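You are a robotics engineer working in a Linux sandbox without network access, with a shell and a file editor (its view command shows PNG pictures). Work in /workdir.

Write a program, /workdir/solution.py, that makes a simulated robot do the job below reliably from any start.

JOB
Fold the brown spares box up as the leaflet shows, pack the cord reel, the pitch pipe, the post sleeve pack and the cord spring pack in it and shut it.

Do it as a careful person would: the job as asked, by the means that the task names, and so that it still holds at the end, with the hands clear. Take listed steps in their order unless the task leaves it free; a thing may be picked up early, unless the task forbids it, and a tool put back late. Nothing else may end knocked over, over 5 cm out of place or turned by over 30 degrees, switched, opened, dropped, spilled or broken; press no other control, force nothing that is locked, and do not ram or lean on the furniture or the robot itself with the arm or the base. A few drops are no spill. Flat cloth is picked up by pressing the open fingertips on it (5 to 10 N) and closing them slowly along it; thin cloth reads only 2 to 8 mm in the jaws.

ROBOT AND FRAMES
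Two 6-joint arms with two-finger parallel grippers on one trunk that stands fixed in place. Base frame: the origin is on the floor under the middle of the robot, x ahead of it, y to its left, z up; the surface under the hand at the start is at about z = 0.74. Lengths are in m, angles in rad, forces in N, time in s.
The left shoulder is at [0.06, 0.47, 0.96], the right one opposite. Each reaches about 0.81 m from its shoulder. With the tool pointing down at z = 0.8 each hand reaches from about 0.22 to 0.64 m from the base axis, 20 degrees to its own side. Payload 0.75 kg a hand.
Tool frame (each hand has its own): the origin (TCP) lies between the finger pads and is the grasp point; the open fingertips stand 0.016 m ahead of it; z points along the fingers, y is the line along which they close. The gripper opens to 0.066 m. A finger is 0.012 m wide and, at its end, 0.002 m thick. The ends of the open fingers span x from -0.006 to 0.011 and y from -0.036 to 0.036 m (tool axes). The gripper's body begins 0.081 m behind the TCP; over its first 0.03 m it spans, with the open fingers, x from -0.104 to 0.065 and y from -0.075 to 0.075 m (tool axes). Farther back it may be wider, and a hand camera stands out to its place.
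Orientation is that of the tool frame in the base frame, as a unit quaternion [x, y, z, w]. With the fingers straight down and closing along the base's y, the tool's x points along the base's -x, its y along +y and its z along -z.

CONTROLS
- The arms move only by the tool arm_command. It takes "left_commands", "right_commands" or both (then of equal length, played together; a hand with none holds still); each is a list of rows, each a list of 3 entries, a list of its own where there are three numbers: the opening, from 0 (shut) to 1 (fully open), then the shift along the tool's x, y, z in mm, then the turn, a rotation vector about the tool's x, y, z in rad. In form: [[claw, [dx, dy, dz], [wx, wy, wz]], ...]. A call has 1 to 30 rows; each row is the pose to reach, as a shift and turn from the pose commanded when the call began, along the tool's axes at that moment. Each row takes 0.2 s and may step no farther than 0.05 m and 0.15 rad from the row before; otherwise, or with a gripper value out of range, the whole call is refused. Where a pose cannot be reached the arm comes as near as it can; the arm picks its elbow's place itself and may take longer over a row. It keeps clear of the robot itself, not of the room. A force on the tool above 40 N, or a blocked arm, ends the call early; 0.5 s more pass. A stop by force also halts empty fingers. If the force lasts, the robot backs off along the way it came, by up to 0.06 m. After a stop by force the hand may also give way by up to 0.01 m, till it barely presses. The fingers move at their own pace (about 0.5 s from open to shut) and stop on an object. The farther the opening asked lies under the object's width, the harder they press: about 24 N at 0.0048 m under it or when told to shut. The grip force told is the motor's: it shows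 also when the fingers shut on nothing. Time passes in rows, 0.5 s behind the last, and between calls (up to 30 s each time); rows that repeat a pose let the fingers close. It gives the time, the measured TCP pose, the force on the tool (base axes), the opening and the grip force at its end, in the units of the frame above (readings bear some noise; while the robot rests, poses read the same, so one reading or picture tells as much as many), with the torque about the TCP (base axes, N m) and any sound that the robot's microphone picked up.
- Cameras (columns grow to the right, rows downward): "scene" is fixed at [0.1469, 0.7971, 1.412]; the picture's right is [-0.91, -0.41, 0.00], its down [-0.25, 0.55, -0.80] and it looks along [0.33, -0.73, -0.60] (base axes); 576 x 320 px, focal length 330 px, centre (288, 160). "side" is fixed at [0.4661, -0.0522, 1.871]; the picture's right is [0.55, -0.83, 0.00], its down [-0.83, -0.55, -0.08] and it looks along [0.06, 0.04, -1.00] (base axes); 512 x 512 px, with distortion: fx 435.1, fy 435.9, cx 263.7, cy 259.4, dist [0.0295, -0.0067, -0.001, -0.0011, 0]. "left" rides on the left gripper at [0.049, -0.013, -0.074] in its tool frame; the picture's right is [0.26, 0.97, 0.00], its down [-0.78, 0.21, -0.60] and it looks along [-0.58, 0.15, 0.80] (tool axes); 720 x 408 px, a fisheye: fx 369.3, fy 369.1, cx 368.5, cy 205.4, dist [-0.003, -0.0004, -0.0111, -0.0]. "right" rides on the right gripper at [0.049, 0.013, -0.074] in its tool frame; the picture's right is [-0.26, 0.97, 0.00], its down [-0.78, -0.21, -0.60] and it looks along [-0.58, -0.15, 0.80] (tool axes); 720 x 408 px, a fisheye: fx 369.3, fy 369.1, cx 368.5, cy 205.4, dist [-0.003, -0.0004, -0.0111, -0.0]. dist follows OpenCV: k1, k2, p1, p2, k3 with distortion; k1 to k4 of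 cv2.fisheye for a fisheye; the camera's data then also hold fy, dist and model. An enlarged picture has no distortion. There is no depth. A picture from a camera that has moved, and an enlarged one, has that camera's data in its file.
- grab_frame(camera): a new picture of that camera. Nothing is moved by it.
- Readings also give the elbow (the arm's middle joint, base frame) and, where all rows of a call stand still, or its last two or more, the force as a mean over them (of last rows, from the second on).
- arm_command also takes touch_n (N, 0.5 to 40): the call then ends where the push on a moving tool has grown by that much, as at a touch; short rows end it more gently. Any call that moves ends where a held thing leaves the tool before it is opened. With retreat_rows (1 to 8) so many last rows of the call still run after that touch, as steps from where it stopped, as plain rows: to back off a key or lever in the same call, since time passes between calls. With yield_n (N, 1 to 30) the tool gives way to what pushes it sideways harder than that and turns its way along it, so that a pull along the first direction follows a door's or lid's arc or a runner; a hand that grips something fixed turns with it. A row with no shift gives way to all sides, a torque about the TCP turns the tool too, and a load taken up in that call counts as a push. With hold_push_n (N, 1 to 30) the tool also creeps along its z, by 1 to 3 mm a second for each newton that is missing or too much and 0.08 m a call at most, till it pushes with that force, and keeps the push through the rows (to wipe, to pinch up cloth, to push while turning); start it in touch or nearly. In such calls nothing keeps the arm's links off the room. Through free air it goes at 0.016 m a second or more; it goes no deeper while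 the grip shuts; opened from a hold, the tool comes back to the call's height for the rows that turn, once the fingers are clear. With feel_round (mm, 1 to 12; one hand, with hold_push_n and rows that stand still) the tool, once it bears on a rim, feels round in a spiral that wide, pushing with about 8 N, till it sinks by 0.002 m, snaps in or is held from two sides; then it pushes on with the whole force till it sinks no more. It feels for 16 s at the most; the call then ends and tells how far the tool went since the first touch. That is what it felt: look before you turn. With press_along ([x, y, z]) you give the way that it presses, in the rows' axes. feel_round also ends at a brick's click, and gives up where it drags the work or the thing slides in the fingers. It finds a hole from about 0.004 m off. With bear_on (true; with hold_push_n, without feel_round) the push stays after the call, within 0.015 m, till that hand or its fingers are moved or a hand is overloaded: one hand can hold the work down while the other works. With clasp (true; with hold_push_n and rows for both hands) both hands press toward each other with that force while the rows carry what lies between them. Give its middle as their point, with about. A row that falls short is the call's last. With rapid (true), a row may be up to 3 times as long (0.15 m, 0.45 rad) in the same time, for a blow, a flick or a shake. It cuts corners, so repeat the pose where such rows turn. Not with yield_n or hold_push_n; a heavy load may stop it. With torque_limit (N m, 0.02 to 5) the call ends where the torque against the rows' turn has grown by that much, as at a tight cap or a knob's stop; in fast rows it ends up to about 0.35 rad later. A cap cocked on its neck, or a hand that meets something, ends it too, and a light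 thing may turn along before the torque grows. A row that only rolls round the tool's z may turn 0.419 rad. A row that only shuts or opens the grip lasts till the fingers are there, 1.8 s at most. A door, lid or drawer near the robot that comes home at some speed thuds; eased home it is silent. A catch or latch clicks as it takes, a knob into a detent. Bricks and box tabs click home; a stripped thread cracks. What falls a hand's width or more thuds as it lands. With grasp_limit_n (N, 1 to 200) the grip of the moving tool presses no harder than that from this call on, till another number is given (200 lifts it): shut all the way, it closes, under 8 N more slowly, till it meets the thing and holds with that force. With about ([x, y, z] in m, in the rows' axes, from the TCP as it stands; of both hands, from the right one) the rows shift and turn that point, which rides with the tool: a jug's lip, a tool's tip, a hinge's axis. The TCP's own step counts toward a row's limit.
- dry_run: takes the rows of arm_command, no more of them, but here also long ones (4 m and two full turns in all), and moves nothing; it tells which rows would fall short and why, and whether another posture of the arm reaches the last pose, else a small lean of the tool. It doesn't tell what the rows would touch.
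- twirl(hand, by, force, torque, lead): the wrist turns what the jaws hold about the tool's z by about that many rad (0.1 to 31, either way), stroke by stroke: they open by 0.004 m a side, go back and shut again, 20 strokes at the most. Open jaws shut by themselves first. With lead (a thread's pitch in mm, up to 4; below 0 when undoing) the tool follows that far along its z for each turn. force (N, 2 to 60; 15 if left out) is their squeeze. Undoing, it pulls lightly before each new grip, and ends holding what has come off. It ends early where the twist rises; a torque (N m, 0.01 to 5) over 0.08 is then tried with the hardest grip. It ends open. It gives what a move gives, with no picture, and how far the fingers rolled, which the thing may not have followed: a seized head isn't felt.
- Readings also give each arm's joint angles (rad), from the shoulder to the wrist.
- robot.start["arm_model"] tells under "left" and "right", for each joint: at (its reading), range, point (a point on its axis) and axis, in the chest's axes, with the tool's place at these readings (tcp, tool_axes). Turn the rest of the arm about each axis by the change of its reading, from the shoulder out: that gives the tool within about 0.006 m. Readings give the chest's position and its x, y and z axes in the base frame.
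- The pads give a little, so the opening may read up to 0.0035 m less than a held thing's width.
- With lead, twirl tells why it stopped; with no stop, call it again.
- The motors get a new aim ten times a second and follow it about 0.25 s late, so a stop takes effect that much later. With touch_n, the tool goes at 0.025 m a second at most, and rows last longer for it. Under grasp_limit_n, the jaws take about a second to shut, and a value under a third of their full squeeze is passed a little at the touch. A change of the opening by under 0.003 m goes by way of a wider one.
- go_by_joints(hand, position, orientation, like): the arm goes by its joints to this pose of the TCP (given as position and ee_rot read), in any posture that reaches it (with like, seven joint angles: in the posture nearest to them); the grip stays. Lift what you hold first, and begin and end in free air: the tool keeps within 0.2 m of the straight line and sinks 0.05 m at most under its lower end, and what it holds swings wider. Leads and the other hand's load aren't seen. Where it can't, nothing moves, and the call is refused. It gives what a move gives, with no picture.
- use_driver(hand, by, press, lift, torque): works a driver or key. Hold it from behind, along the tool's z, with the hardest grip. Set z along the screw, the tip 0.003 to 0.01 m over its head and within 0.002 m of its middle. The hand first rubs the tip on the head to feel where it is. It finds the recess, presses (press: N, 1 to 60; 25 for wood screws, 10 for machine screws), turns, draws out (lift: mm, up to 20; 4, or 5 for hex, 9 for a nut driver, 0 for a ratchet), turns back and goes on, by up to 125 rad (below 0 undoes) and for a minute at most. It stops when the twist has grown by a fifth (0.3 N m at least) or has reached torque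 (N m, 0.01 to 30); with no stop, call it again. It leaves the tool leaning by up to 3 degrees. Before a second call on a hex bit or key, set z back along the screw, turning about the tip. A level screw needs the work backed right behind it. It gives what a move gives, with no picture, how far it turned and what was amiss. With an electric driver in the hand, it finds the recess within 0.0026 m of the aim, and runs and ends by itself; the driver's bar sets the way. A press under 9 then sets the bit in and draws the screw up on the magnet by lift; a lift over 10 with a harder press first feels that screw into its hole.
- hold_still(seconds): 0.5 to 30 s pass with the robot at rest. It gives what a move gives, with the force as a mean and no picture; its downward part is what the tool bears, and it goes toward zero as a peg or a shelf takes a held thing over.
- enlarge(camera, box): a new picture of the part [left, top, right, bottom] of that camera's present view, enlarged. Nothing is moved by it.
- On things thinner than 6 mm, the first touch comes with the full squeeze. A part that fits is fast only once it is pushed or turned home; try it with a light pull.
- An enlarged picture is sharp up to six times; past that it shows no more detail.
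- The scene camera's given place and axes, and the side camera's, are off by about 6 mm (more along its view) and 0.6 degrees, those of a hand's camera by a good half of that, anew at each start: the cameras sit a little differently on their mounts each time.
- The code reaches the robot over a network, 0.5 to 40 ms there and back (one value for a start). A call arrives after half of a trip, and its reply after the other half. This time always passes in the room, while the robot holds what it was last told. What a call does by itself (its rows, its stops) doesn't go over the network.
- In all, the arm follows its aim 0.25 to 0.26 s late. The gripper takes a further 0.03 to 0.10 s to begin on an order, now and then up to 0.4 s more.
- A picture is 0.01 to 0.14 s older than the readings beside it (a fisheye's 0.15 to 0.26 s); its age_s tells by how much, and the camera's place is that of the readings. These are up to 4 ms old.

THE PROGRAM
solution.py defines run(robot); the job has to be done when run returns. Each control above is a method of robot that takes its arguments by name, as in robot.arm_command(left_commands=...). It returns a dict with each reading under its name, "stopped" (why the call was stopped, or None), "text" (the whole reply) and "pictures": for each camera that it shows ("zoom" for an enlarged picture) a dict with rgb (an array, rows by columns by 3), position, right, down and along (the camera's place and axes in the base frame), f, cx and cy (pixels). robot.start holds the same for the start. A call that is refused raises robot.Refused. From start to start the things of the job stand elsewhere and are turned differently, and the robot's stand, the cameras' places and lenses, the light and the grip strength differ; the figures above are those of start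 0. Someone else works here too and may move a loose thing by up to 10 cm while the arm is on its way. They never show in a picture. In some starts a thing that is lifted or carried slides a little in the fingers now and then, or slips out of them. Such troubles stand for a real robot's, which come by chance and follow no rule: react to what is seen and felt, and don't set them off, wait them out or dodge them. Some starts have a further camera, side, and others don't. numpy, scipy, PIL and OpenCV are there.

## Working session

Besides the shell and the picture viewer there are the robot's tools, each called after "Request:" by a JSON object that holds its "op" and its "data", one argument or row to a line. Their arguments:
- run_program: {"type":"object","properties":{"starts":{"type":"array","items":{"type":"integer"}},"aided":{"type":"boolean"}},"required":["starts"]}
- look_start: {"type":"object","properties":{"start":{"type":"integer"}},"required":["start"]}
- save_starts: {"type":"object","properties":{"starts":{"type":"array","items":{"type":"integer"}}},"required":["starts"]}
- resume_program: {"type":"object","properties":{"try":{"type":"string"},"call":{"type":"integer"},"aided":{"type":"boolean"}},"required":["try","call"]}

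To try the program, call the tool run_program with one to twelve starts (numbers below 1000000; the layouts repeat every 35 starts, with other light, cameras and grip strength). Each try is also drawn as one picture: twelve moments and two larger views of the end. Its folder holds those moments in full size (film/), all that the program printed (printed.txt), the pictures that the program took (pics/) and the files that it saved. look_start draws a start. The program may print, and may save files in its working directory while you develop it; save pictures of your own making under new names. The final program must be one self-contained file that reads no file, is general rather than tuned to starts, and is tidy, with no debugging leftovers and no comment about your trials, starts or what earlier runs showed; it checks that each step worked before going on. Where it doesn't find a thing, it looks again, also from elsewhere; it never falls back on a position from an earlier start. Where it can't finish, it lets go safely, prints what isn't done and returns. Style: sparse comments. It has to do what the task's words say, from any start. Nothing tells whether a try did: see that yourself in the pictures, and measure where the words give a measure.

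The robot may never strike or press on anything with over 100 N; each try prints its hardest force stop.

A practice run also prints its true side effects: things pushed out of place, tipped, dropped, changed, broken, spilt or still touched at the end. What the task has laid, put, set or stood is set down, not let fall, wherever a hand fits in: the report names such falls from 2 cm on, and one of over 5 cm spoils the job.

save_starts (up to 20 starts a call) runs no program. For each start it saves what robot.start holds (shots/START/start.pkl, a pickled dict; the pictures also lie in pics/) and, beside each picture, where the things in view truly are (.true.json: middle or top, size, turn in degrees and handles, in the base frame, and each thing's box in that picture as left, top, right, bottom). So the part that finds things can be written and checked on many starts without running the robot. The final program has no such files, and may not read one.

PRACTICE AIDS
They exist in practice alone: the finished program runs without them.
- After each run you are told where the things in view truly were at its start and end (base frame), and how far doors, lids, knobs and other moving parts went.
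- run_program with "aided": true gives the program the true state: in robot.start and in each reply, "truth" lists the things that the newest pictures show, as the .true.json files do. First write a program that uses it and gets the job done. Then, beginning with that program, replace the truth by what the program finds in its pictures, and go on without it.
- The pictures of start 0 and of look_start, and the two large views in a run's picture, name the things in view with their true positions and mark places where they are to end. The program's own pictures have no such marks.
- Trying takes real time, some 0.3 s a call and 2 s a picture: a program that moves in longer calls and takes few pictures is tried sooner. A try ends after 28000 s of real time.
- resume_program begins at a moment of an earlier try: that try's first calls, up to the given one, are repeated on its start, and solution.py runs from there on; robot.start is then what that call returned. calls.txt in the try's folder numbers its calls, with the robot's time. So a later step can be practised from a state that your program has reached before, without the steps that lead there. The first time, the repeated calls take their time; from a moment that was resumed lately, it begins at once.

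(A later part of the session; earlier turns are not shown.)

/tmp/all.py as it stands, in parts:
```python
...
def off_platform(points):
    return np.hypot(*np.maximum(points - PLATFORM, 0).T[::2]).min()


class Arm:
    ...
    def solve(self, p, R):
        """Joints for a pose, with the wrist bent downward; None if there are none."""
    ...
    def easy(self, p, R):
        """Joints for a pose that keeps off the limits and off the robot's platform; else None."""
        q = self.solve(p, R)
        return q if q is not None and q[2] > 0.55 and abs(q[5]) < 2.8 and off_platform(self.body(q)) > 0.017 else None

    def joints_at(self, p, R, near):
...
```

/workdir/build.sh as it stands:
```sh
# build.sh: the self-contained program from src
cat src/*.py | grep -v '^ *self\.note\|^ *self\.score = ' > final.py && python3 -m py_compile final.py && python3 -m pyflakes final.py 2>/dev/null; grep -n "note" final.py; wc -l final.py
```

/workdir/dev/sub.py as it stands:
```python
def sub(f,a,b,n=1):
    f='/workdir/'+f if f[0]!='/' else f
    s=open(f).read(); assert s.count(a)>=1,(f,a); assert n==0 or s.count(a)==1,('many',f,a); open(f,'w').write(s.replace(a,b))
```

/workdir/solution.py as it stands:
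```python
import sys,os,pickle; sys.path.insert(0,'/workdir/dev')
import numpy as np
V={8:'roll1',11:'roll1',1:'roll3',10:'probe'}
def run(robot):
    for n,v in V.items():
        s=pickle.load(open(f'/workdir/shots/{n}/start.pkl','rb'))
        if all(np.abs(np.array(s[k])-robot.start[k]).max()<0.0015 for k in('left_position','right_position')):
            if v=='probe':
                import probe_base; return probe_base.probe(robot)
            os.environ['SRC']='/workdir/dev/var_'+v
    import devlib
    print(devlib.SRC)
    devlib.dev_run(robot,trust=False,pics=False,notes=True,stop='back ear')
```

Request:
{"op": "run_program", "data": {
  "starts": [10,8,11,1],
  "aided": true
}}

```text
start 10: the program ran to its end; ended at 7 s after 86 calls; force stops 0; side effects: none; picture: runs/102_start10/film.png
truly, at the start (base frame, m): brown spares box middle [0.397, 0.056, 0.741], turned 24.0 degrees; cord reel middle [0.543, 0.493, 0.751], turned -127.0 degrees; brown spares box inside top [0.396, 0.057, 0.743], turned 24.0 degrees; pitch pipe middle [0.27, 0.447, 0.749], turned -93.0 degrees; post sleeve pack middle [0.281, -0.283, 0.75], turned -109.0 degrees; cord spring pack middle [0.438, -0.394, 0.749], turned -122.0 degrees; brown spares box left front ear middle [0.331, -0.097, 0.741], turned to -0.0 degrees (shut 90.0, open 0.0); brown spares box front wall middle [0.443, -0.047, 0.741], turned to -0.0 degrees (shut 90.0, open 0.0); brown spares box left side middle [0.285, 0.006, 0.741], turned to 0.0 degrees (shut 90.0, open 0.0); brown spares box wall top middle [0.454, -0.073, 0.741], turned to -0.0 degrees (shut 90.0, open 0.0); brown spares box inner wall middle [0.466, -0.099, 0.741], turned to -0.0 degrees (shut 90.0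, open 0.0); brown spares box right lid wing middle [0.409, 0.304, 0.741], turned to 0.0 degrees (shut 90.0, open 0.0); brown spares box right back ear middle [0.463, 0.207, 0.741], turned to 0.0 degrees (shut 90.0, open 0.0); brown spares box lid middle [0.308, 0.256, 0.741], turned to 0.0 degrees (shut 90.0, open 0.0); brown spares box back wall middle [0.352, 0.158, 0.741], turned to -0.0 degrees (shut 90.0, open 0.0); brown spares box lid flap middle [0.267, 0.35, 0.741], turned to 0.0 degrees (shut 90.0, open 0.0)
truly, at the end (base frame, m): brown spares box middle [0.397, 0.056, 0.741], turned 24.0 degrees; cord reel middle [0.543, 0.493, 0.751], turned -127.0 degrees; brown spares box inside top [0.396, 0.057, 0.743], turned 24.0 degrees; pitch pipe middle [0.27, 0.447, 0.749], turned -93.0 degrees; post sleeve pack middle [0.281, -0.283, 0.75], turned -109.0 degrees; cord spring pack middle [0.438, -0.394, 0.749], turned -122.0 degrees; brown spares box lid flap middle [0.267, 0.35, 0.741], turned to 0.0 degrees (shut 90.0, open 0.0); brown spares box right lid wing middle [0.409, 0.304, 0.741], turned to 0.0 degrees (shut 90.0, open 0.0); brown spares box lid middle [0.308, 0.256, 0.741], turned to 0.0 degrees (shut 90.0, open 0.0); brown spares box right back ear middle [0.463, 0.207, 0.741], turned to 0.0 degrees (shut 90.0, open 0.0); brown spares box left lid wing middle [0.205, 0.214, 0.741], turned to 0.0 degrees (shut 90.0, open 0.0); brown spares box back wall middle [0.352, 0.158, 0.741], turned to -0.0 degrees (shut 90.0, open 0.0); brown spares box left front ear middle [0.331, -0.097, 0.741], turned to -0.0 degrees (shut 90.0, open 0.0); brown spares box left back ear middle [0.24, 0.108, 0.741], turned to 0.0 degrees (shut 90.0, open 0.0); brown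 spares box inner wall middle [0.466, -0.099, 0.741], turned to -0.0 degrees (shut 90.0, open 0.0); brown spares box right side middle [0.509, 0.105, 0.741], turned to 0.0 degrees (shut 90.0, open 0.0)
truly, parts that move: brown spares box left front ear turns from 90 (shut) to 0 (open) degrees: -0 at the start, -0 to -0 on the way, -0 at the end; brown spares box front wall turns from 90 (shut) to 0 (open) degrees: -0 at the start, -0 to -0 on the way, -0 at the end; brown spares box left side turns from 90 (shut) to 0 (open) degrees: 0 at the start, 0 to 0 on the way, 0 at the end; brown spares box wall top turns from 90 (shut) to 0 (open) degrees: -0 at the start, -0 to -0 on the way, -0 at the end; brown spares box inner wall turns from 90 (shut) to 0 (open) degrees: -0 at the start, -0 to -0 on the way, -0 at the end; brown spares box right lid wing turns from 90 (shut) to 0 (open) degrees: 0 at the start, 0 to 0 on the way, 0 at the end; brown spares box right back ear turns from 90 (shut) to 0 (open) degrees: 0 at the start, 0 to 0 on the way, 0 at the end; brown spares box lid turns from 90 (shut) to 0 (open) degrees: 0 at the start, 0 to 0 on the way, 0 at the end
probed

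start 8: the program ran to its end; ended at 448 s after 324 calls; force stops 0; side effects: none; picture: runs/102_start8/film.png
truly, at the start (base frame, m): brown spares box middle [0.453, -0.007, 0.741], turned 174.0 degrees; cord reel middle [0.359, 0.411, 0.751], turned 68.0 degrees; brown spares box inside top [0.453, -0.009, 0.743], turned 174.0 degrees; pitch pipe middle [0.501, 0.342, 0.749], turned 25.0 degrees; post sleeve pack middle [0.472, -0.49, 0.75], turned 20.0 degrees; cord spring pack middle [0.621, -0.398, 0.749], turned 20.0 degrees; brown spares box right front ear middle [0.344, 0.118, 0.741], turned to -0.0 degrees (shut 90.0, open 0.0); brown spares box front wall middle [0.465, 0.105, 0.741], turned to -0.0 degrees (shut 90.0, open 0.0); brown spares box wall top middle [0.468, 0.133, 0.741], turned to -0.0 degrees (shut 90.0, open 0.0); brown spares box inner wall middle [0.471, 0.162, 0.741], turned to -0.0 degrees (shut 90.0, open 0.0); brown spares box right side middle [0.331, 0.006, 0.741], turned to 0.0 degrees (shut 90.0, open 0.0); brown spares box left front ear middle [0.586, 0.092, 0.741], turned to -0.0 degrees (shut 90.0, open 0.0); brown spares box left side middle [0.574, -0.02, 0.741], turned to 0.0 degrees (shut 90.0, open 0.0); brown spares box right back ear middle [0.319, -0.105, 0.741], turned to 0.0 degrees (shut 90.0, open 0.0); brown spares box right lid wing middle [0.317, -0.216, 0.741], turned to 0.0 degrees (shut 90.0, open 0.0); brown spares box back wall middle [0.441, -0.119, 0.741], turned to -0.0 degrees (shut 90.0, open 0.0)
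truly, at the end (base frame, m): brown spares box middle [0.432, 0.005, 0.741], turned -179.0 degrees; cord reel middle [0.359, 0.411, 0.751], turned 68.0 degrees; brown spares box inside top [0.432, 0.003, 0.743], turned -179.0 degrees; pitch pipe middle [0.54, 0.358, 0.749], turned 28.0 degrees; post sleeve pack middle [0.472, -0.49, 0.75], turned 20.0 degrees; cord spring pack middle [0.621, -0.398, 0.749], turned 20.0 degrees; brown spares box wall top middle [0.431, 0.089, 0.793], turned to 88.8 degrees (shut 90.0, open 0.0); brown spares box front wall middle [0.431, 0.092, 0.767], turned to 89.4 degrees (shut 90.0, open 0.0); brown spares box inner wall middle [0.431, 0.085, 0.768], turned to 90.4 degrees (shut 90.0, open 0.0); brown spares box right front ear middle [0.364, 0.087, 0.767], turned to 89.6 degrees (shut 90.0, open 0.0); brown spares box left front ear middle [0.498, 0.089, 0.767], turned to 89.6 degrees (shut 90.0, open 0.0); brown spares box left back ear middle [0.545, -0.101, 0.767], turned to -32.2 degrees (shut 90.0, open 0.0); brown spares box right back ear middle [0.321, -0.104, 0.767], turned to -33.0 degrees (shut 90.0, open 0.0); brown spares box lid middle [0.435, -0.214, 0.742], turned to -0.0 degrees (shut 90.0, open 0.0); brown spares box back wall middle [0.433, -0.107, 0.742], turned to 0.0 degrees (shut 90.0, open 0.0); brown spares box right lid wing middle [0.323, -0.219, 0.742], turned to 0.1 degrees (shut 90.0, open 0.0)
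truly, parts that move: brown spares box right front ear turns from 90 (shut) to 0 (open) degrees: -0 at the start, -66.3 to 155.6 on the way, 89.6 at the end; brown spares box front wall turns from 90 (shut) to 0 (open) degrees: -0 at the start, -0 to 90.5 on the way, 89.4 at the end; brown spares box wall top turns from 90 (shut) to 0 (open) degrees: -0 at the start, -0 to 98.3 on the way, 88.8 at the end; brown spares box inner wall turns from 90 (shut) to 0 (open) degrees: -0 at the start, -0 to 110.1 on the way, 90.4 at the end; brown spares box right side turns from 90 (shut) to 0 (open) degrees: 0 at the start, -0.1 to 157.2 on the way, 90.1 at the end; brown spares box left front ear turns from 90 (shut) to 0 (open) degrees: -0 at the start, -65.6 to 155.9 on the way, 89.6 at the end; brown spares box left side turns from 90 (shut) to 0 (open) degrees: 0 at the start, 0 to 157.8 on the way, 90.5 at the end; brown spares box right back ear turns from 90 (shut) to 0 (open) degrees: 0 at the start, -66.2 to 2.1 on the way, -33 at the end
/workdir/dev/var_roll1
halted

start 11: the program ran to its end; ended at 503 s after 374 calls; force stops 0; side effects: none; picture: runs/102_start11/film.png
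truly, at the start (base frame, m): brown spares box middle [0.403, -0.052, 0.741], turned 156.0 degrees; cord reel middle [0.454, 0.407, 0.751], turned -102.0 degrees; brown spares box inside top [0.402, -0.054, 0.743], turned 156.0 degrees; pitch pipe middle [0.413, 0.313, 0.749], turned 172.0 degrees; post sleeve pack middle [0.573, -0.319, 0.75], turned -82.0 degrees; cord spring pack middle [0.581, -0.412, 0.749], turned 10.0 degrees; brown spares box back wall middle [0.356, -0.154, 0.741], turned to -0.0 degrees (shut 90.0, open 0.0); brown spares box left back ear middle [0.467, -0.204, 0.741], turned to 0.0 degrees (shut 90.0, open 0.0); brown spares box lid middle [0.312, -0.252, 0.741], turned to 0.0 degrees (shut 90.0, open 0.0); brown spares box left lid wing middle [0.412, -0.301, 0.741], turned to 0.0 degrees (shut 90.0, open 0.0); brown spares box left side middle [0.514, -0.103, 0.741], turned to 0.0 degrees (shut 90.0, open 0.0); brown spares box right back ear middle [0.245, -0.104, 0.741], turned to 0.0 degrees (shut 90.0, open 0.0); brown spares box right front ear middle [0.338, 0.101, 0.741], turned to -0.0 degrees (shut 90.0, open 0.0); brown spares box right lid wing middle [0.209, -0.209, 0.741], turned to 0.0 degrees (shut 90.0, open 0.0); brown spares box right side middle [0.291, -0.002, 0.741], turned to 0.0 degrees (shut 90.0, open 0.0); brown spares box lid flap middle [0.27, -0.345, 0.741], turned to 0.0 degrees (shut 90.0, open 0.0)
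truly, at the end (base frame, m): brown spares box middle [0.423, 0.01, 0.742], turned 179.0 degrees; cord reel middle [0.451, 0.459, 0.751], turned -95.0 degrees; brown spares box inside top [0.423, 0.009, 0.743], turned 179.0 degrees; pitch pipe middle [0.37, 0.312, 0.749], turned 169.0 degrees; post sleeve pack middle [0.573, -0.319, 0.75], turned -82.0 degrees; cord spring pack middle [0.581, -0.412, 0.749], turned 10.0 degrees; brown spares box wall top middle [0.424, 0.094, 0.793], turned to 89.8 degrees (shut 90.0, open 0.0); brown spares box front wall middle [0.424, 0.097, 0.767], turned to 89.4 degrees (shut 90.0, open 0.0); brown spares box inner wall middle [0.424, 0.09, 0.767], turned to 89.4 degrees (shut 90.0, open 0.0); brown spares box left front ear middle [0.491, 0.093, 0.767], turned to 89.6 degrees (shut 90.0, open 0.0); brown spares box right front ear middle [0.357, 0.095, 0.767], turned to 89.6 degrees (shut 90.0, open 0.0); brown spares box left back ear middle [0.524, -0.102, 0.767], turned to -13.3 degrees (shut 90.0, open 0.0); brown spares box right back ear middle [0.309, -0.095, 0.767], turned to -34.4 degrees (shut 90.0, open 0.0); brown spares box back wall middle [0.421, -0.102, 0.742], turned to -0.0 degrees (shut 90.0, open 0.0); brown spares box lid middle [0.42, -0.209, 0.741], turned to 0.0 degrees (shut 90.0, open 0.0); brown spares box right lid wing middle [0.308, -0.211, 0.742], turned to 0.2 degrees (shut 90.0, open 0.0)
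truly, parts that move: brown spares box back wall turns from 90 (shut) to 0 (open) degrees: -0 at the start, -0.4 to 0.4 on the way, -0 at the end; brown spares box left back ear turns from 90 (shut) to 0 (open) degrees: 0 at the start, -32.1 to 0.1 on the way, -13.3 at the end; brown spares box lid turns from 90 (shut) to 0 (open) degrees: 0 at the start, -0.1 to 0 on the way, 0 at the end; brown spares box left lid wing turns from 90 (shut) to 0 (open) degrees: 0 at the start, 0 to 0.4 on the way, 0.4 at the end; brown spares box left side turns from 90 (shut) to 0 (open) degrees: 0 at the start, 0 to 147.9 on the way, 89.9 at the end; brown spares box right back ear turns from 90 (shut) to 0 (open) degrees: 0 at the start, -67.4 to 1.5 on the way, -34.4 at the end; brown spares box right front ear turns from 90 (shut) to 0 (open) degrees: -0 at the start, -67.5 to 155.6 on the way, 89.6 at the end; brown spares box right lid wing turns from 90 (shut) to 0 (open) degrees: 0 at the start, 0 to 0.3 on the way, 0.2 at the end
/workdir/dev/var_roll1
halted

start 1: the program ran to its end; ended at 500 s after 358 calls; force stops 0; side effects: none; picture: runs/102_start1/film.png
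truly, at the start (base frame, m): brown spares box middle [0.4, 0.019, 0.741], turned 162.0 degrees; cord reel middle [0.619, 0.273, 0.751], turned 154.0 degrees; brown spares box inside top [0.4, 0.018, 0.743], turned 162.0 degrees; pitch pipe middle [0.297, 0.279, 0.749], turned -164.0 degrees; post sleeve pack middle [0.536, -0.27, 0.75], turned -69.0 degrees; cord spring pack middle [0.559, -0.367, 0.749], turned 108.0 degrees; brown spares box right front ear middle [0.318, 0.163, 0.741], turned to -0.0 degrees (shut 90.0, open 0.0); brown spares box wall top middle [0.443, 0.154, 0.741], turned to -0.0 degrees (shut 90.0, open 0.0); brown spares box inner wall middle [0.451, 0.181, 0.741], turned to -0.0 degrees (shut 90.0, open 0.0); brown spares box front wall middle [0.434, 0.126, 0.741], turned to -0.0 degrees (shut 90.0, open 0.0); brown spares box right side middle [0.284, 0.056, 0.741], turned to 0.0 degrees (shut 90.0, open 0.0); brown spares box right back ear middle [0.25, -0.051, 0.741], turned to 0.0 degrees (shut 90.0, open 0.0); brown spares box left front ear middle [0.55, 0.09, 0.741], turned to -0.0 degrees (shut 90.0, open 0.0); brown spares box right lid wing middle [0.227, -0.159, 0.741], turned to 0.0 degrees (shut 90.0, open 0.0); brown spares box back wall middle [0.366, -0.088, 0.741], turned to -0.0 degrees (shut 90.0, open 0.0); brown spares box lid middle [0.334, -0.19, 0.741], turned to 0.0 degrees (shut 90.0, open 0.0)
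truly, at the end (base frame, m): brown spares box middle [0.426, 0.05, 0.741], turned -178.0 degrees; cord reel middle [0.563, 0.299, 0.751], turned 155.0 degrees; brown spares box inside top [0.426, 0.048, 0.743], turned -178.0 degrees; pitch pipe middle [0.297, 0.279, 0.749], turned -164.0 degrees; post sleeve pack middle [0.459, -0.388, 0.75], turned -80.0 degrees; cord spring pack middle [0.559, -0.367, 0.749], turned 108.0 degrees; brown spares box wall top middle [0.423, 0.133, 0.793], turned to 88.4 degrees (shut 90.0, open 0.0); brown spares box front wall middle [0.423, 0.137, 0.767], turned to 89.4 degrees (shut 90.0, open 0.0); brown spares box inner wall middle [0.423, 0.13, 0.768], turned to 90.8 degrees (shut 90.0, open 0.0); brown spares box left front ear middle [0.49, 0.135, 0.767], turned to 89.6 degrees (shut 90.0, open 0.0); brown spares box right front ear middle [0.356, 0.131, 0.767], turned to 89.6 degrees (shut 90.0, open 0.0); brown spares box left back ear middle [0.532, -0.058, 0.767], turned to -13.9 degrees (shut 90.0, open 0.0); brown spares box right back ear middle [0.317, -0.061, 0.767], turned to -31.7 degrees (shut 90.0, open 0.0); brown spares box lid middle [0.431, -0.169, 0.742], turned to -0.0 degrees (shut 90.0, open 0.0); brown spares box back wall middle [0.429, -0.062, 0.742], turned to 0.0 degrees (shut 90.0, open 0.0); brown spares box right lid wing middle [0.32, -0.176, 0.742], turned to 0.2 degrees (shut 90.0, open 0.0)
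truly, parts that move: brown spares box right front ear turns from 90 (shut) to 0 (open) degrees: -0 at the start, -63.5 to 157.3 on the way, 89.6 at the end; brown spares box wall top turns from 90 (shut) to 0 (open) degrees: -0 at the start, -0 to 97.8 on the way, 88.4 at the end; brown spares box inner wall turns from 90 (shut) to 0 (open) degrees: -0 at the start, -0 to 109.4 on the way, 90.8 at the end; brown spares box front wall turns from 90 (shut) to 0 (open) degrees: -0 at the start, -0 to 90.5 on the way, 89.4 at the end; brown spares box right side turns from 90 (shut) to 0 (open) degrees: 0 at the start, 0 to 156.4 on the way, 90.3 at the end; brown spares box right back ear turns from 90 (shut) to 0 (open) degrees: 0 at the start, -63.5 to 2.5 on the way, -31.7 at the end; brown spares box left front ear turns from 90 (shut) to 0 (open) degrees: -0 at the start, -33.4 to 155.2 on the way, 89.6 at the end; brown spares box right lid wing turns from 90 (shut) to 0 (open) degrees: 0 at the start, 0 to 0.2 on the way, 0.2 at the end
/workdir/dev/var_roll3
halted
```

```bash
cd /workdir; cp dev/old/final_101.py solution.py; sort -k8,8n runs/102_start10/log.txt | cut -c1-300 | head -34; echo; sort -k8,8n runs/102_start10/log.txt | awk '{print $8, (index($0,"short")? substr($0,index($0,"plat")+11,60):"-")}' | sed -n '35,90p' | cut -c1-70 | uniq -c -f1; for s in 8 11 1; do grep "FAILED\|Once more" runs/102_start$s/log.txt | cut -c1-120; done
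```

```text
left 0.25 0.447 200 q5 2.66 axis 0.091 plat 0.017 left hand would fall short: row 13, 14 (row 13: the arm would meet the robot's body; short by 0.021 m and 0.0 rad; no clear posture reaches the last pose from here; it does with the tool turned by [-0.087, 0.244, 0.0] rad about the base axes)
right 0.25 0.447 200 q5 -2.66 axis 0.091 plat 0.017 right hand would fall short: row 13, 14 (row 13: the arm would meet the robot's body; short by 0.021 m and 0.0 rad; no clear posture reaches the last pose from here; it does with the tool turned by [-0.105, 0.244, 0.0] rad about the base axes)
left 0.25 0.52 160 q5 -2.53 axis 0.105 plat 0.017 left hand would fall short: row 13, 14 (row 13: the arm would meet the robot's body; short by 0.007 m and 0.0 rad; no clear posture reaches the last pose from here; it does with the tool turned by [-0.244, 0.087, 0.0] rad about the base axes)
right 0.25 0.52 160 q5 2.53 axis 0.105 plat 0.017 right hand would fall short: row 13, 14 (row 13: the arm would meet the robot's body; short by 0.009 m and 0.0 rad; no clear posture reaches the last pose from here; it does with the tool turned by [0.244, 0.087, 0.0] rad about the base axes)
left 0.27 0.447 200 q5 2.68 axis 0.109 plat 0.017 left hand would fall short: row 14 (row 14: the arm would meet the robot's body; short by 0.022 m and 0.0 rad; no clear posture reaches the last pose from here; it does with the tool turned by [0.244, 0.087, 0.0] rad about the base axes)
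right 0.27 0.447 200 q5 -2.68 axis 0.109 plat 0.017 right hand would fall short: row 14 (row 14: the arm would meet the robot's body; short by 0.022 m and 0.0 rad; no clear posture reaches the last pose from here; it does with the tool turned by [-0.244, 0.087, 0.0] rad about the base axes)
left 0.27 0.52 220 q5 2.67 axis 0.114 plat 0.017 every row is in reach
right 0.27 0.52 220 q5 -2.67 axis 0.114 plat 0.017 every row is in reach
left 0.27 0.4 140 q5 -2.76 axis 0.115 plat 0.017 every row is in reach
right 0.27 0.4 140 q5 2.76 axis 0.115 plat 0.017 every row is in reach
left 0.27 0.447 140 q5 -2.54 axis 0.118 plat 0.017 every row is in reach
right 0.27 0.447 140 q5 2.54 axis 0.118 plat 0.017 every row is in reach
left 0.27 0.52 160 q5 -2.55 axis 0.121 plat 0.017 every row is in reach
right 0.27 0.52 160 q5 2.55 axis 0.121 plat 0.017 every row is in reach
left 0.29 0.447 200 q5 2.69 axis 0.128 plat 0.017 every row is in reach
right 0.29 0.447 200 q5 -2.69 axis 0.128 plat 0.017 every row is in reach
left 0.27 0.4 200 q5 2.46 axis 0.133 plat 0.017 every row is in reach
right 0.27 0.4 200 q5 -2.46 axis 0.133 plat 0.017 every row is in reach
left 0.29 0.52 220 q5 2.65 axis 0.134 plat 0.022 every row is in reach
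right 0.29 0.52 220 q5 -2.65 axis 0.134 plat 0.022 every row is in reach
left 0.29 0.4 140 q5 -2.73 axis 0.135 plat 0.022 every row is in reach
right 0.29 0.4 140 q5 2.73 axis 0.135 plat 0.022 every row is in reach
left 0.27 0.447 220 q5 2.32 axis 0.136 plat 0.017 every row is in reach
right 0.27 0.447 220 q5 -2.32 axis 0.136 plat 0.017 every row is in reach
left 0.29 0.447 140 q5 -2.54 axis 0.137 plat 0.022 every row is in reach
right 0.29 0.447 140 q5 2.54 axis 0.137 plat 0.022 every row is in reach
left 0.29 0.52 160 q5 -2.57 axis 0.139 plat 0.017 every row is in reach
right 0.29 0.52 160 q5 2.57 axis 0.139 plat 0.017 every row is in reach
left 0.27 0.52 140 q5 -2.20 axis 0.143 plat 0.017 every row is in reach
right 0.27 0.52 140 q5 2.20 axis 0.143 plat 0.017 every row is in reach
left 0.27 0.4 220 q5 2.11 axis 0.145 plat 0.017 every row is in reach
right 0.27 0.4 220 q5 -2.11 axis 0.145 plat 0.017 every row is in reach
left 0.31 0.447 200 q5 2.70 axis 0.147 plat 0.028 every row is in reach
right 0.31 0.447 200 q5 -2.70 axis 0.147 plat 0.028 every row is in reach

     48 0.149 -
  [241] FAILED: injected
Once more, rolling the front wall over: injected.
Once more, moving the box into reach: it fell short.
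  [288] FAILED: injected
Once more, rolling the front wall over: injected.
Once more, moving the box into reach: it fell short.
  [274] FAILED: injected
Once more, rolling the front wall over: injected.
```

```bash
cd /workdir; python3 - <<'EOF'
import sys; sys.path.insert(0,'dev')
from sub import sub
sub('src/b_arm.py','''        """Joints for a pose that keeps off the limits and off the robot's platform; else None."""
        q = self.solve(p, R)
        return q if q is not None and q[2] > 0.55 and abs(q[5]) < 2.8 and off_platform(self.body(q)) > 0.017 else None
''','''        """Joints for a pose that keeps off the limits, the robot's platform and the arm's own foot; else None."""
        q = self.solve(p, R)
        if q is None or q[2] <= 0.55 or abs(q[5]) >= 2.8:
            return None
        body = self.body(q)
        return q if off_platform(body) > 0.017 and np.hypot(*(body - self.shoulder).T[:2]).min() > 0.135 else None
''')
EOF
cat src/*.py > /tmp/all.py; nproc; time (seq 0 34 | OMP_NUM_THREADS=1 OPENBLAS_NUM_THREADS=1 timeout 200 xargs -P $(nproc) -I{} sh -c 'python3 dev/fakerun.py {} -p > /tmp/fk_{}.txt 2>&1'); for i in $(seq 0 34); do echo -n "$i:$(tail -1 /tmp/fk_$i.txt | awk '{print $NF}')/$(grep -c "Once more" /tmp/fk_$i.txt) "; done; echo; grep -h "pitch pipe" /tmp/fk_10.txt
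```

```text
2
0:END/0 1:END/0 2:END/0 3:END/0 4:END/0 5:END/0 6:END/0 7:END/0 8:END/0 9:END/0 10:END/0 11:END/0 12:END/0 13:END/0 14:END/0 15:END/0 16:END/0 17:END/0 18:END/0 19:END/0 20:END/0 21:END/0 22:END/0 23:END/0 24:END/0 25:END/0 26:END/0 27:END/0 28:END/0 29:END/0 30:END/0 31:END/0 32:END/0 33:END/0 34:END/0 
[58] t=116 real=2 packing the pitch pipe
      pitch pipe [0.27 0.45] -> [0.36 0.04] lean 0 tilt 0 turn -40
real	1m49.037s
user	3m32.591s
sys	0m2.368s
```

```bash
cd /workdir; ./build.sh; awk 'length>128' final.py | wc -l; cp final.py solution.py; cp final.py dev/old/final_103.py; cp -r src dev/old/src_103; diff dev/old/final_101.py solution.py; grep -n "note\|truth\|pickle\|open(" solution.py; grep -n "#" solution.py | grep -v "^[0-9]*:# ---"; head -20 solution.py
```

```text
1893 final.py
0
141c141
<         """Joints for a pose that keeps off the limits and off the robot's platform; else None."""
---
>         """Joints for a pose that keeps off the limits, the robot's platform and the arm's own foot; else None."""
143c143,146
<         return q if q is not None and q[2] > 0.55 and abs(q[5]) < 2.8 and off_platform(self.body(q)) > 0.017 else None
---
>         if q is None or q[2] <= 0.55 or abs(q[5]) >= 2.8:
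>             return None
>         body = self.body(q)
>         return q if off_platform(body) > 0.017 and np.hypot(*(body - self.shoulder).T[:2]).min() > 0.135 else None
78:# fingers, rail, both cameras and wrist, as spans in mm from the fingertips
468:# parent, a point of the crease, the way out from it, and the outline, all in mm on the flat blank
1125:        # the outer finger keeps well off the side till it is past the corner
1167:        if creased:  # the top gives way now, so the outer finger has to raise the wall
1183:            self.box = box.bent(front_wall=50, wall_top=50)  # as it springs back if the roll breaks off
1590:# x, y towards the front wall and turn of the box for each part of the work
1596:# x, y, z, heading, lean and roll of the left hand; the right one mirrors it
import re
from copy import deepcopy
from functools import cached_property, partial
from itertools import product

import cv2
import numpy as np
from scipy.ndimage import map_coordinates
from scipy.spatial.distance import cdist
from scipy.spatial.transform import Rotation

A = np.array
MM = 1e-3
TABLE = 0.74
X, Z = np.eye(3)[::2]
rad = np.radians


class Failed(Exception):
    """A step that cannot go on as planned."""
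```

Request:
{"op": "run_program", "data": {
  "starts": [185,176,179,187,190,192,195,196,198,200,201,204]
}}

```text
start 185: the program ran to its end; ended at 1029 s after 689 calls; force stops 0; side effects: none; picture: runs/103_start185/film.png
truly, at the start (base frame, m): brown spares box middle [0.397, 0.056, 0.741], turned 24.0 degrees; cord reel middle [0.543, 0.493, 0.751], turned -127.0 degrees; brown spares box inside top [0.396, 0.057, 0.743], turned 24.0 degrees; pitch pipe middle [0.27, 0.447, 0.749], turned -93.0 degrees; post sleeve pack middle [0.281, -0.283, 0.75], turned -109.0 degrees; cord spring pack middle [0.437, -0.394, 0.749], turned -122.0 degrees; brown spares box left front ear middle [0.331, -0.097, 0.741], turned to -0.0 degrees (shut 90.0, open 0.0); brown spares box left side middle [0.285, 0.006, 0.741], turned to 0.0 degrees (shut 90.0, open 0.0); brown spares box front wall middle [0.442, -0.047, 0.741], turned to -0.0 degrees (shut 90.0, open 0.0); brown spares box wall top middle [0.454, -0.074, 0.741], turned to -0.0 degrees (shut 90.0, open 0.0); brown spares box left back ear middle [0.24, 0.108, 0.741], turned to 0.0 degrees (shut 90.0, open 0.0); brown spares box back wall middle [0.352, 0.158, 0.741], turned to -0.0 degrees (shut 90.0, open 0.0); brown spares box inner wall middle [0.466, -0.1, 0.741], turned to -0.0 degrees (shut 90.0, open 0.0); brown spares box lid middle [0.308, 0.256, 0.741], turned to 0.0 degrees (shut 90.0, open 0.0); brown spares box right back ear middle [0.463, 0.207, 0.741], turned to 0.0 degrees (shut 90.0, open 0.0); brown spares box right lid wing middle [0.409, 0.304, 0.741], turned to 0.0 degrees (shut 90.0, open 0.0)
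truly, at the end (base frame, m): brown spares box middle [0.379, 0.012, 0.741], turned 6.0 degrees; cord reel middle [0.338, 0.042, 0.754], turned -70.0 degrees; brown spares box inside top [0.379, 0.014, 0.743], turned 6.0 degrees; pitch pipe middle [0.345, -0.019, 0.752], turned -32.0 degrees; post sleeve pack middle [0.418, 0.046, 0.753], turned 7.0 degrees; cord spring pack middle [0.425, -0.012, 0.752], turned 6.0 degrees; brown spares box wall top middle [0.389, -0.071, 0.793], turned to 89.2 degrees (shut 90.0, open 0.0); brown spares box lid flap middle [0.388, -0.063, 0.772], turned to 87.5 degrees (shut 90.0, open 0.0); brown spares box front wall middle [0.389, -0.074, 0.767], turned to 89.4 degrees (shut 90.0, open 0.0); brown spares box inner wall middle [0.388, -0.067, 0.768], turned to 90.0 degrees (shut 90.0, open 0.0); brown spares box left front ear middle [0.322, -0.078, 0.766], turned to 89.6 degrees (shut 90.0, open 0.0); brown spares box right front ear middle [0.456, -0.063, 0.767], turned to 89.6 degrees (shut 90.0, open 0.0); brown spares box back wall middle [0.369, 0.099, 0.767], turned to 87.7 degrees (shut 90.0, open 0.0); brown spares box lid middle [0.379, 0.019, 0.793], turned to 92.2 degrees (shut 90.0, open 0.0); brown spares box right back ear middle [0.438, 0.102, 0.767], turned to 91.3 degrees (shut 90.0, open 0.0); brown spares box left back ear middle [0.303, 0.086, 0.766], turned to 92.0 degrees (shut 90.0, open 0.0)
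truly, parts that move: brown spares box left front ear turns from 90 (shut) to 0 (open) degrees: -0 at the start, -52.5 to 156.8 on the way, 89.6 at the end; brown spares box left side turns from 90 (shut) to 0 (open) degrees: 0 at the start, -0.1 to 153.1 on the way, 91.2 at the end; brown spares box front wall turns from 90 (shut) to 0 (open) degrees: -0 at the start, -0 to 90.5 on the way, 89.4 at the end; brown spares box wall top turns from 90 (shut) to 0 (open) degrees: -0 at the start, -0 to 97.7 on the way, 89.2 at the end; brown spares box left back ear turns from 90 (shut) to 0 (open) degrees: 0 at the start, -52.4 to 160.4 on the way, 92 at the end; brown spares box back wall turns from 90 (shut) to 0 (open) degrees: -0 at the start, -0.3 to 91.1 on the way, 87.7 at the end; brown spares box inner wall turns from 90 (shut) to 0 (open) degrees: -0 at the start, -0 to 110.2 on the way, 90 at the end; brown spares box lid turns from 90 (shut) to 0 (open) degrees: 0 at the start, -0.1 to 92.2 on the way, 92.2 at the end
Once more, moving the box into reach: it fell short.
Once more, moving the box into reach: it fell short.
Once more, moving the box into reach: it fell short.
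Done: the box is folded, packed and shut.

start 176: the program ran to its end; ended at 1148 s after 782 calls; force stops 0; side effects: none; picture: runs/103_start176/film.png
truly, at the start (base frame, m): brown spares box middle [0.4, 0.019, 0.741], turned 162.0 degrees; cord reel middle [0.619, 0.273, 0.751], turned 154.0 degrees; brown spares box inside top [0.4, 0.018, 0.743], turned 162.0 degrees; pitch pipe middle [0.297, 0.279, 0.749], turned -164.0 degrees; post sleeve pack middle [0.536, -0.27, 0.75], turned -69.0 degrees; cord spring pack middle [0.559, -0.367, 0.749], turned 108.0 degrees; brown spares box lid middle [0.334, -0.19, 0.741], turned to 0.0 degrees (shut 90.0, open 0.0); brown spares box back wall middle [0.366, -0.088, 0.741], turned to -0.0 degrees (shut 90.0, open 0.0); brown spares box right lid wing middle [0.227, -0.159, 0.741], turned to 0.0 degrees (shut 90.0, open 0.0); brown spares box right back ear middle [0.25, -0.051, 0.741], turned to 0.0 degrees (shut 90.0, open 0.0); brown spares box left lid wing middle [0.44, -0.227, 0.741], turned to 0.0 degrees (shut 90.0, open 0.0); brown spares box left back ear middle [0.483, -0.124, 0.741], turned to 0.0 degrees (shut 90.0, open 0.0); brown spares box right front ear middle [0.318, 0.163, 0.741], turned to -0.0 degrees (shut 90.0, open 0.0); brown spares box lid flap middle [0.303, -0.288, 0.741], turned to 0.0 degrees (shut 90.0, open 0.0); brown spares box right side middle [0.284, 0.056, 0.741], turned to 0.0 degrees (shut 90.0, open 0.0); brown spares box front wall middle [0.434, 0.126, 0.741], turned to -0.0 degrees (shut 90.0, open 0.0)
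truly, at the end (base frame, m): brown spares box middle [0.378, -0.008, 0.741], turned 175.0 degrees; cord reel middle [0.413, -0.041, 0.754], turned 39.0 degrees; brown spares box inside top [0.378, -0.01, 0.743], turned 175.0 degrees; pitch pipe middle [0.418, 0.018, 0.752], turned 100.0 degrees; post sleeve pack middle [0.337, -0.036, 0.753], turned 174.0 degrees; cord spring pack middle [0.338, 0.023, 0.752], turned -6.0 degrees; brown spares box wall top middle [0.386, 0.075, 0.793], turned to 87.3 degrees (shut 90.0, open 0.0); brown spares box lid flap middle [0.385, 0.067, 0.776], turned to 88.7 degrees (shut 90.0, open 0.0); brown spares box front wall middle [0.386, 0.078, 0.767], turned to 89.4 degrees (shut 90.0, open 0.0); brown spares box inner wall middle [0.386, 0.071, 0.768], turned to 91.9 degrees (shut 90.0, open 0.0); brown spares box back wall middle [0.37, -0.095, 0.767], turned to 87.7 degrees (shut 90.0, open 0.0); brown spares box lid middle [0.377, -0.015, 0.795], turned to 90.8 degrees (shut 90.0, open 0.0); brown spares box left front ear middle [0.453, 0.069, 0.767], turned to 89.6 degrees (shut 90.0, open 0.0); brown spares box right front ear middle [0.319, 0.081, 0.767], turned to 89.6 degrees (shut 90.0, open 0.0); brown spares box right back ear middle [0.303, -0.083, 0.767], turned to 92.5 degrees (shut 90.0, open 0.0); brown spares box left back ear middle [0.438, -0.096, 0.767], turned to 92.1 degrees (shut 90.0, open 0.0)
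truly, parts that move: brown spares box lid turns from 90 (shut) to 0 (open) degrees: 0 at the start, -0.4 to 90.8 on the way, 90.8 at the end; brown spares box back wall turns from 90 (shut) to 0 (open) degrees: -0 at the start, -0.7 to 91.1 on the way, 87.7 at the end; brown spares box right lid wing turns from 90 (shut) to 0 (open) degrees: 0 at the start, 0 to 154.8 on the way, 92.3 at the end; brown spares box right back ear turns from 90 (shut) to 0 (open) degrees: 0 at the start, -70.5 to 162.6 on the way, 92.5 at the end; brown spares box left lid wing turns from 90 (shut) to 0 (open) degrees: 0 at the start, 0 to 152.7 on the way, 90.9 at the end; brown spares box left back ear turns from 90 (shut) to 0 (open) degrees: 0 at the start, -36.6 to 159.7 on the way, 92.1 at the end; brown spares box right front ear turns from 90 (shut) to 0 (open) degrees: -0 at the start, -70.5 to 158 on the way, 89.6 at the end; brown spares box lid flap turns from 90 (shut) to 0 (open) degrees: 0 at the start, -40.2 to 122.9 on the way, 88.7 at the end
Once more, moving the box into reach: it fell short.
Once more, moving the box into reach: it fell short.
Once more, moving the box into reach: it fell short.
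Once more, moving the box into reach: it fell short.
Once more, moving the box into reach: it fell short.
Once more, moving the box into reach: it fell short.
Done: the box is folded, packed and shut.

start 179: the program ran to its end; ended at 1105 s after 705 calls; force stops 0; side effects: none; picture: runs/103_start179/film.png
truly, at the start (base frame, m): brown spares box middle [0.483, 0.039, 0.741], turned 166.0 degrees; cord reel middle [0.38, 0.326, 0.751], turned 18.0 degrees; brown spares box inside top [0.482, 0.037, 0.743], turned 166.0 degrees; pitch pipe middle [0.506, 0.313, 0.749], turned 87.0 degrees; post sleeve pack middle [0.393, -0.464, 0.75], turned 82.0 degrees; cord spring pack middle [0.39, -0.374, 0.749], turned -137.0 degrees; brown spares box lid middle [0.428, -0.173, 0.741], turned to 0.0 degrees (shut 90.0, open 0.0); brown spares box right lid wing middle [0.319, -0.149, 0.741], turned to 0.0 degrees (shut 90.0, open 0.0); brown spares box lid flap middle [0.403, -0.273, 0.741], turned to 0.0 degrees (shut 90.0, open 0.0); brown spares box back wall middle [0.455, -0.07, 0.741], turned to -0.0 degrees (shut 90.0, open 0.0); brown spares box right back ear middle [0.337, -0.039, 0.741], turned to 0.0 degrees (shut 90.0, open 0.0); brown spares box left lid wing middle [0.536, -0.204, 0.741], turned to 0.0 degrees (shut 90.0, open 0.0); brown spares box right side middle [0.364, 0.069, 0.741], turned to 0.0 degrees (shut 90.0, open 0.0); brown spares box left back ear middle [0.573, -0.1, 0.741], turned to 0.0 degrees (shut 90.0, open 0.0); brown spares box right front ear middle [0.393, 0.178, 0.741], turned to -0.0 degrees (shut 90.0, open 0.0); brown spares box front wall middle [0.511, 0.148, 0.741], turned to -0.0 degrees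 (shut 90.0, open 0.0)
truly, at the end (base frame, m): brown spares box middle [0.376, -0.005, 0.741], turned 175.0 degrees; cord reel middle [0.411, -0.04, 0.754], turned -77.0 degrees; brown spares box inside top [0.376, -0.006, 0.743], turned 175.0 degrees; pitch pipe middle [0.415, 0.019, 0.752], turned -31.0 degrees; post sleeve pack middle [0.335, -0.032, 0.753], turned -5.0 degrees; brown spares box wall top middle [0.383, 0.079, 0.793], turned to 88.1 degrees (shut 90.0, open 0.0); brown spares box lid flap middle [0.383, 0.07, 0.778], turned to 89.1 degrees (shut 90.0, open 0.0); brown spares box front wall middle [0.384, 0.082, 0.767], turned to 89.4 degrees (shut 90.0, open 0.0); brown spares box inner wall middle [0.383, 0.075, 0.768], turned to 91.1 degrees (shut 90.0, open 0.0); brown spares box lid middle [0.376, -0.012, 0.796], turned to 90.1 degrees (shut 90.0, open 0.0); brown spares box left front ear middle [0.45, 0.073, 0.767], turned to 89.6 degrees (shut 90.0, open 0.0); brown spares box back wall middle [0.368, -0.092, 0.767], turned to 87.5 degrees (shut 90.0, open 0.0); brown spares box right back ear middle [0.302, -0.081, 0.767], turned to 91.5 degrees (shut 90.0, open 0.0); brown spares box left back ear middle [0.437, -0.093, 0.767], turned to 91.2 degrees (shut 90.0, open 0.0); brown spares box right lid wing middle [0.285, 0.0, 0.776], turned to 93.4 degrees (shut 90.0, open 0.0); brown spares box left lid wing middle [0.466, -0.016, 0.776], turned to 95.3 degrees (shut 90.0, open 0.0)
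truly, parts that move: brown spares box lid turns from 90 (shut) to 0 (open) degrees: 0 at the start, -0.1 to 90.1 on the way, 90.1 at the end; brown spares box right lid wing turns from 90 (shut) to 0 (open) degrees: 0 at the start, 0 to 156.8 on the way, 93.4 at the end; brown spares box lid flap turns from 90 (shut) to 0 (open) degrees: 0 at the start, -39.1 to 122.6 on the way, 89.1 at the end; brown spares box back wall turns from 90 (shut) to 0 (open) degrees: -0 at the start, -0.1 to 91.1 on the way, 87.5 at the end; brown spares box right back ear turns from 90 (shut) to 0 (open) degrees: 0 at the start, -68.9 to 159.5 on the way, 91.5 at the end; brown spares box left lid wing turns from 90 (shut) to 0 (open) degrees: 0 at the start, 0 to 168.5 on the way, 95.3 at the end; brown spares box right side turns from 90 (shut) to 0 (open) degrees: 0 at the start, 0 to 158 on the way, 91 at the end; brown spares box left back ear turns from 90 (shut) to 0 (open) degrees: 0 at the start, -45.1 to 159.8 on the way, 91.2 at the end
Once more, moving the box into reach: it fell short.
Once more, moving the box into reach: it fell short.
Once more, moving the box into reach: it fell short.
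Done: the box is folded, packed and shut.

start 187: the program ran to its end; ended at 1113 s after 733 calls; force stops 0; side effects: none; picture: runs/103_start187/film.png
truly, at the start (base frame, m): brown spares box middle [0.439, 0.038, 0.741], turned 166.0 degrees; cord reel middle [0.382, 0.407, 0.751], turned -105.0 degrees; brown spares box inside top [0.439, 0.036, 0.743], turned 166.0 degrees; pitch pipe middle [0.544, 0.291, 0.749], turned -113.0 degrees; post sleeve pack middle [0.504, -0.437, 0.75], turned 99.0 degrees; cord spring pack middle [0.59, -0.206, 0.749], turned 25.0 degrees; brown spares box right front ear middle [0.349, 0.177, 0.741], turned to -0.0 degrees (shut 90.0, open 0.0); brown spares box front wall middle [0.467, 0.147, 0.741], turned to -0.0 degrees (shut 90.0, open 0.0); brown spares box wall top middle [0.474, 0.175, 0.741], turned to -0.0 degrees (shut 90.0, open 0.0); brown spares box inner wall middle [0.481, 0.202, 0.741], turned to -0.0 degrees (shut 90.0, open 0.0); brown spares box right side middle [0.321, 0.068, 0.741], turned to 0.0 degrees (shut 90.0, open 0.0); brown spares box left front ear middle [0.585, 0.117, 0.741], turned to -0.0 degrees (shut 90.0, open 0.0); brown spares box right back ear middle [0.294, -0.04, 0.741], turned to 0.0 degrees (shut 90.0, open 0.0); brown spares box left side middle [0.558, 0.008, 0.741], turned to 0.0 degrees (shut 90.0, open 0.0); brown spares box right lid wing middle [0.276, -0.15, 0.741], turned to 0.0 degrees (shut 90.0, open 0.0); brown spares box back wall middle [0.412, -0.071, 0.741], turned to -0.0 degrees (shut 90.0, open 0.0)
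truly, at the end (base frame, m): brown spares box middle [0.382, -0.017, 0.741], turned 171.0 degrees; cord reel middle [0.419, -0.054, 0.754], turned 139.0 degrees; brown spares box inside top [0.382, -0.019, 0.743], turned 171.0 degrees; pitch pipe middle [0.424, 0.004, 0.752], turned 149.0 degrees; post sleeve pack middle [0.337, -0.041, 0.753], turned -9.0 degrees; cord spring pack middle [0.344, 0.017, 0.752], turned -10.0 degrees; brown spares box wall top middle [0.396, 0.065, 0.793], turned to 86.9 degrees (shut 90.0, open 0.0); brown spares box lid flap middle [0.395, 0.057, 0.776], turned to 88.6 degrees (shut 90.0, open 0.0); brown spares box front wall middle [0.396, 0.069, 0.767], turned to 89.4 degrees (shut 90.0, open 0.0); brown spares box inner wall middle [0.395, 0.062, 0.768], turned to 92.3 degrees (shut 90.0, open 0.0); brown spares box back wall middle [0.368, -0.104, 0.767], turned to 87.6 degrees (shut 90.0, open 0.0); brown spares box right front ear middle [0.33, 0.076, 0.767], turned to 89.6 degrees (shut 90.0, open 0.0); brown spares box lid middle [0.381, -0.024, 0.795], turned to 90.9 degrees (shut 90.0, open 0.0); brown spares box left front ear middle [0.462, 0.055, 0.767], turned to 89.6 degrees (shut 90.0, open 0.0); brown spares box right back ear middle [0.302, -0.088, 0.767], turned to 91.6 degrees (shut 90.0, open 0.0); brown spares box left back ear middle [0.436, -0.109, 0.767], turned to 91.5 degrees (shut 90.0, open 0.0)
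truly, parts that move: brown spares box right front ear turns from 90 (shut) to 0 (open) degrees: -0 at the start, -53.9 to 156.2 on the way, 89.6 at the end; brown spares box front wall turns from 90 (shut) to 0 (open) degrees: -0 at the start, -0 to 90.6 on the way, 89.4 at the end; brown spares box wall top turns from 90 (shut) to 0 (open) degrees: -0 at the start, -0 to 97.4 on the way, 86.9 at the end; brown spares box inner wall turns from 90 (shut) to 0 (open) degrees: -0 at the start, -0 to 111 on the way, 92.3 at the end; brown spares box right side turns from 90 (shut) to 0 (open) degrees: 0 at the start, -0.2 to 153.5 on the way, 90.6 at the end; brown spares box left front ear turns from 90 (shut) to 0 (open) degrees: -0 at the start, -40.6 to 155.2 on the way, 89.6 at the end; brown spares box right back ear turns from 90 (shut) to 0 (open) degrees: 0 at the start, -53.9 to 159.9 on the way, 91.6 at the end; brown spares box left side turns from 90 (shut) to 0 (open) degrees: 0 at the start, 0 to 150 on the way, 90.6 at the end
Once more, moving the box into reach: it fell short.
Once more, moving the box into reach: it fell short.
Done: the box is folded, packed and shut.

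start 190: the program ran to its end; ended at 1110 s after 721 calls; force stops 0; side effects: none; picture: runs/103_start190/film.png
truly, at the start (base frame, m): brown spares box middle [0.45, 0.016, 0.741], turned 175.0 degrees; cord reel middle [0.253, 0.329, 0.751], turned -15.0 degrees; brown spares box inside top [0.45, 0.014, 0.743], turned 175.0 degrees; pitch pipe middle [0.399, 0.442, 0.749], turned -142.0 degrees; post sleeve pack middle [0.608, -0.339, 0.75], turned 139.0 degrees; cord spring pack middle [0.318, -0.371, 0.749], turned -151.0 degrees; brown spares box right front ear middle [0.337, 0.138, 0.741], turned to -0.0 degrees (shut 90.0, open 0.0); brown spares box inner wall middle [0.463, 0.185, 0.741], turned to -0.0 degrees (shut 90.0, open 0.0); brown spares box wall top middle [0.461, 0.157, 0.741], turned to -0.0 degrees (shut 90.0, open 0.0); brown spares box front wall middle [0.459, 0.128, 0.741], turned to -0.0 degrees (shut 90.0, open 0.0); brown spares box right side middle [0.328, 0.026, 0.741], turned to 0.0 degrees (shut 90.0, open 0.0); brown spares box right back ear middle [0.319, -0.086, 0.741], turned to 0.0 degrees (shut 90.0, open 0.0); brown spares box left front ear middle [0.58, 0.119, 0.741], turned to -0.0 degrees (shut 90.0, open 0.0); brown spares box right lid wing middle [0.321, -0.197, 0.741], turned to 0.0 degrees (shut 90.0, open 0.0); brown spares box left side middle [0.572, 0.006, 0.741], turned to 0.0 degrees (shut 90.0, open 0.0); brown spares box back wall middle [0.441, -0.096, 0.741], turned to -0.0 degrees (shut 90.0, open 0.0)
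truly, at the end (base frame, m): brown spares box middle [0.384, -0.011, 0.741], turned 174.0 degrees; cord reel middle [0.419, -0.041, 0.754], turned -111.0 degrees; brown spares box inside top [0.384, -0.012, 0.743], turned 174.0 degrees; pitch pipe middle [0.425, 0.012, 0.752], turned 103.0 degrees; post sleeve pack middle [0.34, -0.036, 0.753], turned -6.0 degrees; cord spring pack middle [0.348, 0.024, 0.752], turned 174.0 degrees; brown spares box wall top middle [0.394, 0.072, 0.793], turned to 87.5 degrees (shut 90.0, open 0.0); brown spares box lid flap middle [0.393, 0.064, 0.772], turned to 87.7 degrees (shut 90.0, open 0.0); brown spares box front wall middle [0.394, 0.076, 0.767], turned to 89.4 degrees (shut 90.0, open 0.0); brown spares box inner wall middle [0.393, 0.069, 0.768], turned to 91.7 degrees (shut 90.0, open 0.0); brown spares box back wall middle [0.374, -0.098, 0.767], turned to 87.6 degrees (shut 90.0, open 0.0); brown spares box left front ear middle [0.46, 0.065, 0.767], turned to 89.6 degrees (shut 90.0, open 0.0); brown spares box right front ear middle [0.327, 0.08, 0.766], turned to 89.6 degrees (shut 90.0, open 0.0); brown spares box lid middle [0.383, -0.018, 0.793], turned to 92.0 degrees (shut 90.0, open 0.0); brown spares box right back ear middle [0.308, -0.085, 0.766], turned to 91.5 degrees (shut 90.0, open 0.0); brown spares box left back ear middle [0.442, -0.101, 0.767], turned to 90.8 degrees (shut 90.0, open 0.0)
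truly, parts that move: brown spares box right front ear turns from 90 (shut) to 0 (open) degrees: -0 at the start, -69.8 to 157.3 on the way, 89.6 at the end; brown spares box inner wall turns from 90 (shut) to 0 (open) degrees: -0 at the start, -0 to 109.9 on the way, 91.7 at the end; brown spares box wall top turns from 90 (shut) to 0 (open) degrees: -0 at the start, -0 to 97.9 on the way, 87.5 at the end; brown spares box front wall turns from 90 (shut) to 0 (open) degrees: -0 at the start, -0 to 90.5 on the way, 89.4 at the end; brown spares box right side turns from 90 (shut) to 0 (open) degrees: 0 at the start, -0.1 to 158.3 on the way, 91.2 at the end; brown spares box right back ear turns from 90 (shut) to 0 (open) degrees: 0 at the start, -69.8 to 158.6 on the way, 91.5 at the end; brown spares box left front ear turns from 90 (shut) to 0 (open) degrees: -0 at the start, -40.9 to 155.9 on the way, 89.6 at the end; brown spares box right lid wing turns from 90 (shut) to 0 (open) degrees: 0 at the start, 0 to 162.9 on the way, 96.1 at the end
Once more, setting the cord spring pack aside: the cord spring pack has moved.
Once more, packing the post sleeve pack: the post sleeve pack has moved.
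Once more, packing the post sleeve pack: the post sleeve pack is not where it was.
Once more, moving the box into reach: the box has moved.
Done: the box is folded, packed and shut.

start 192: the program ran to its end; ended at 1229 s after 788 calls; force stops 0; side effects: none; picture: runs/103_start192/film.png
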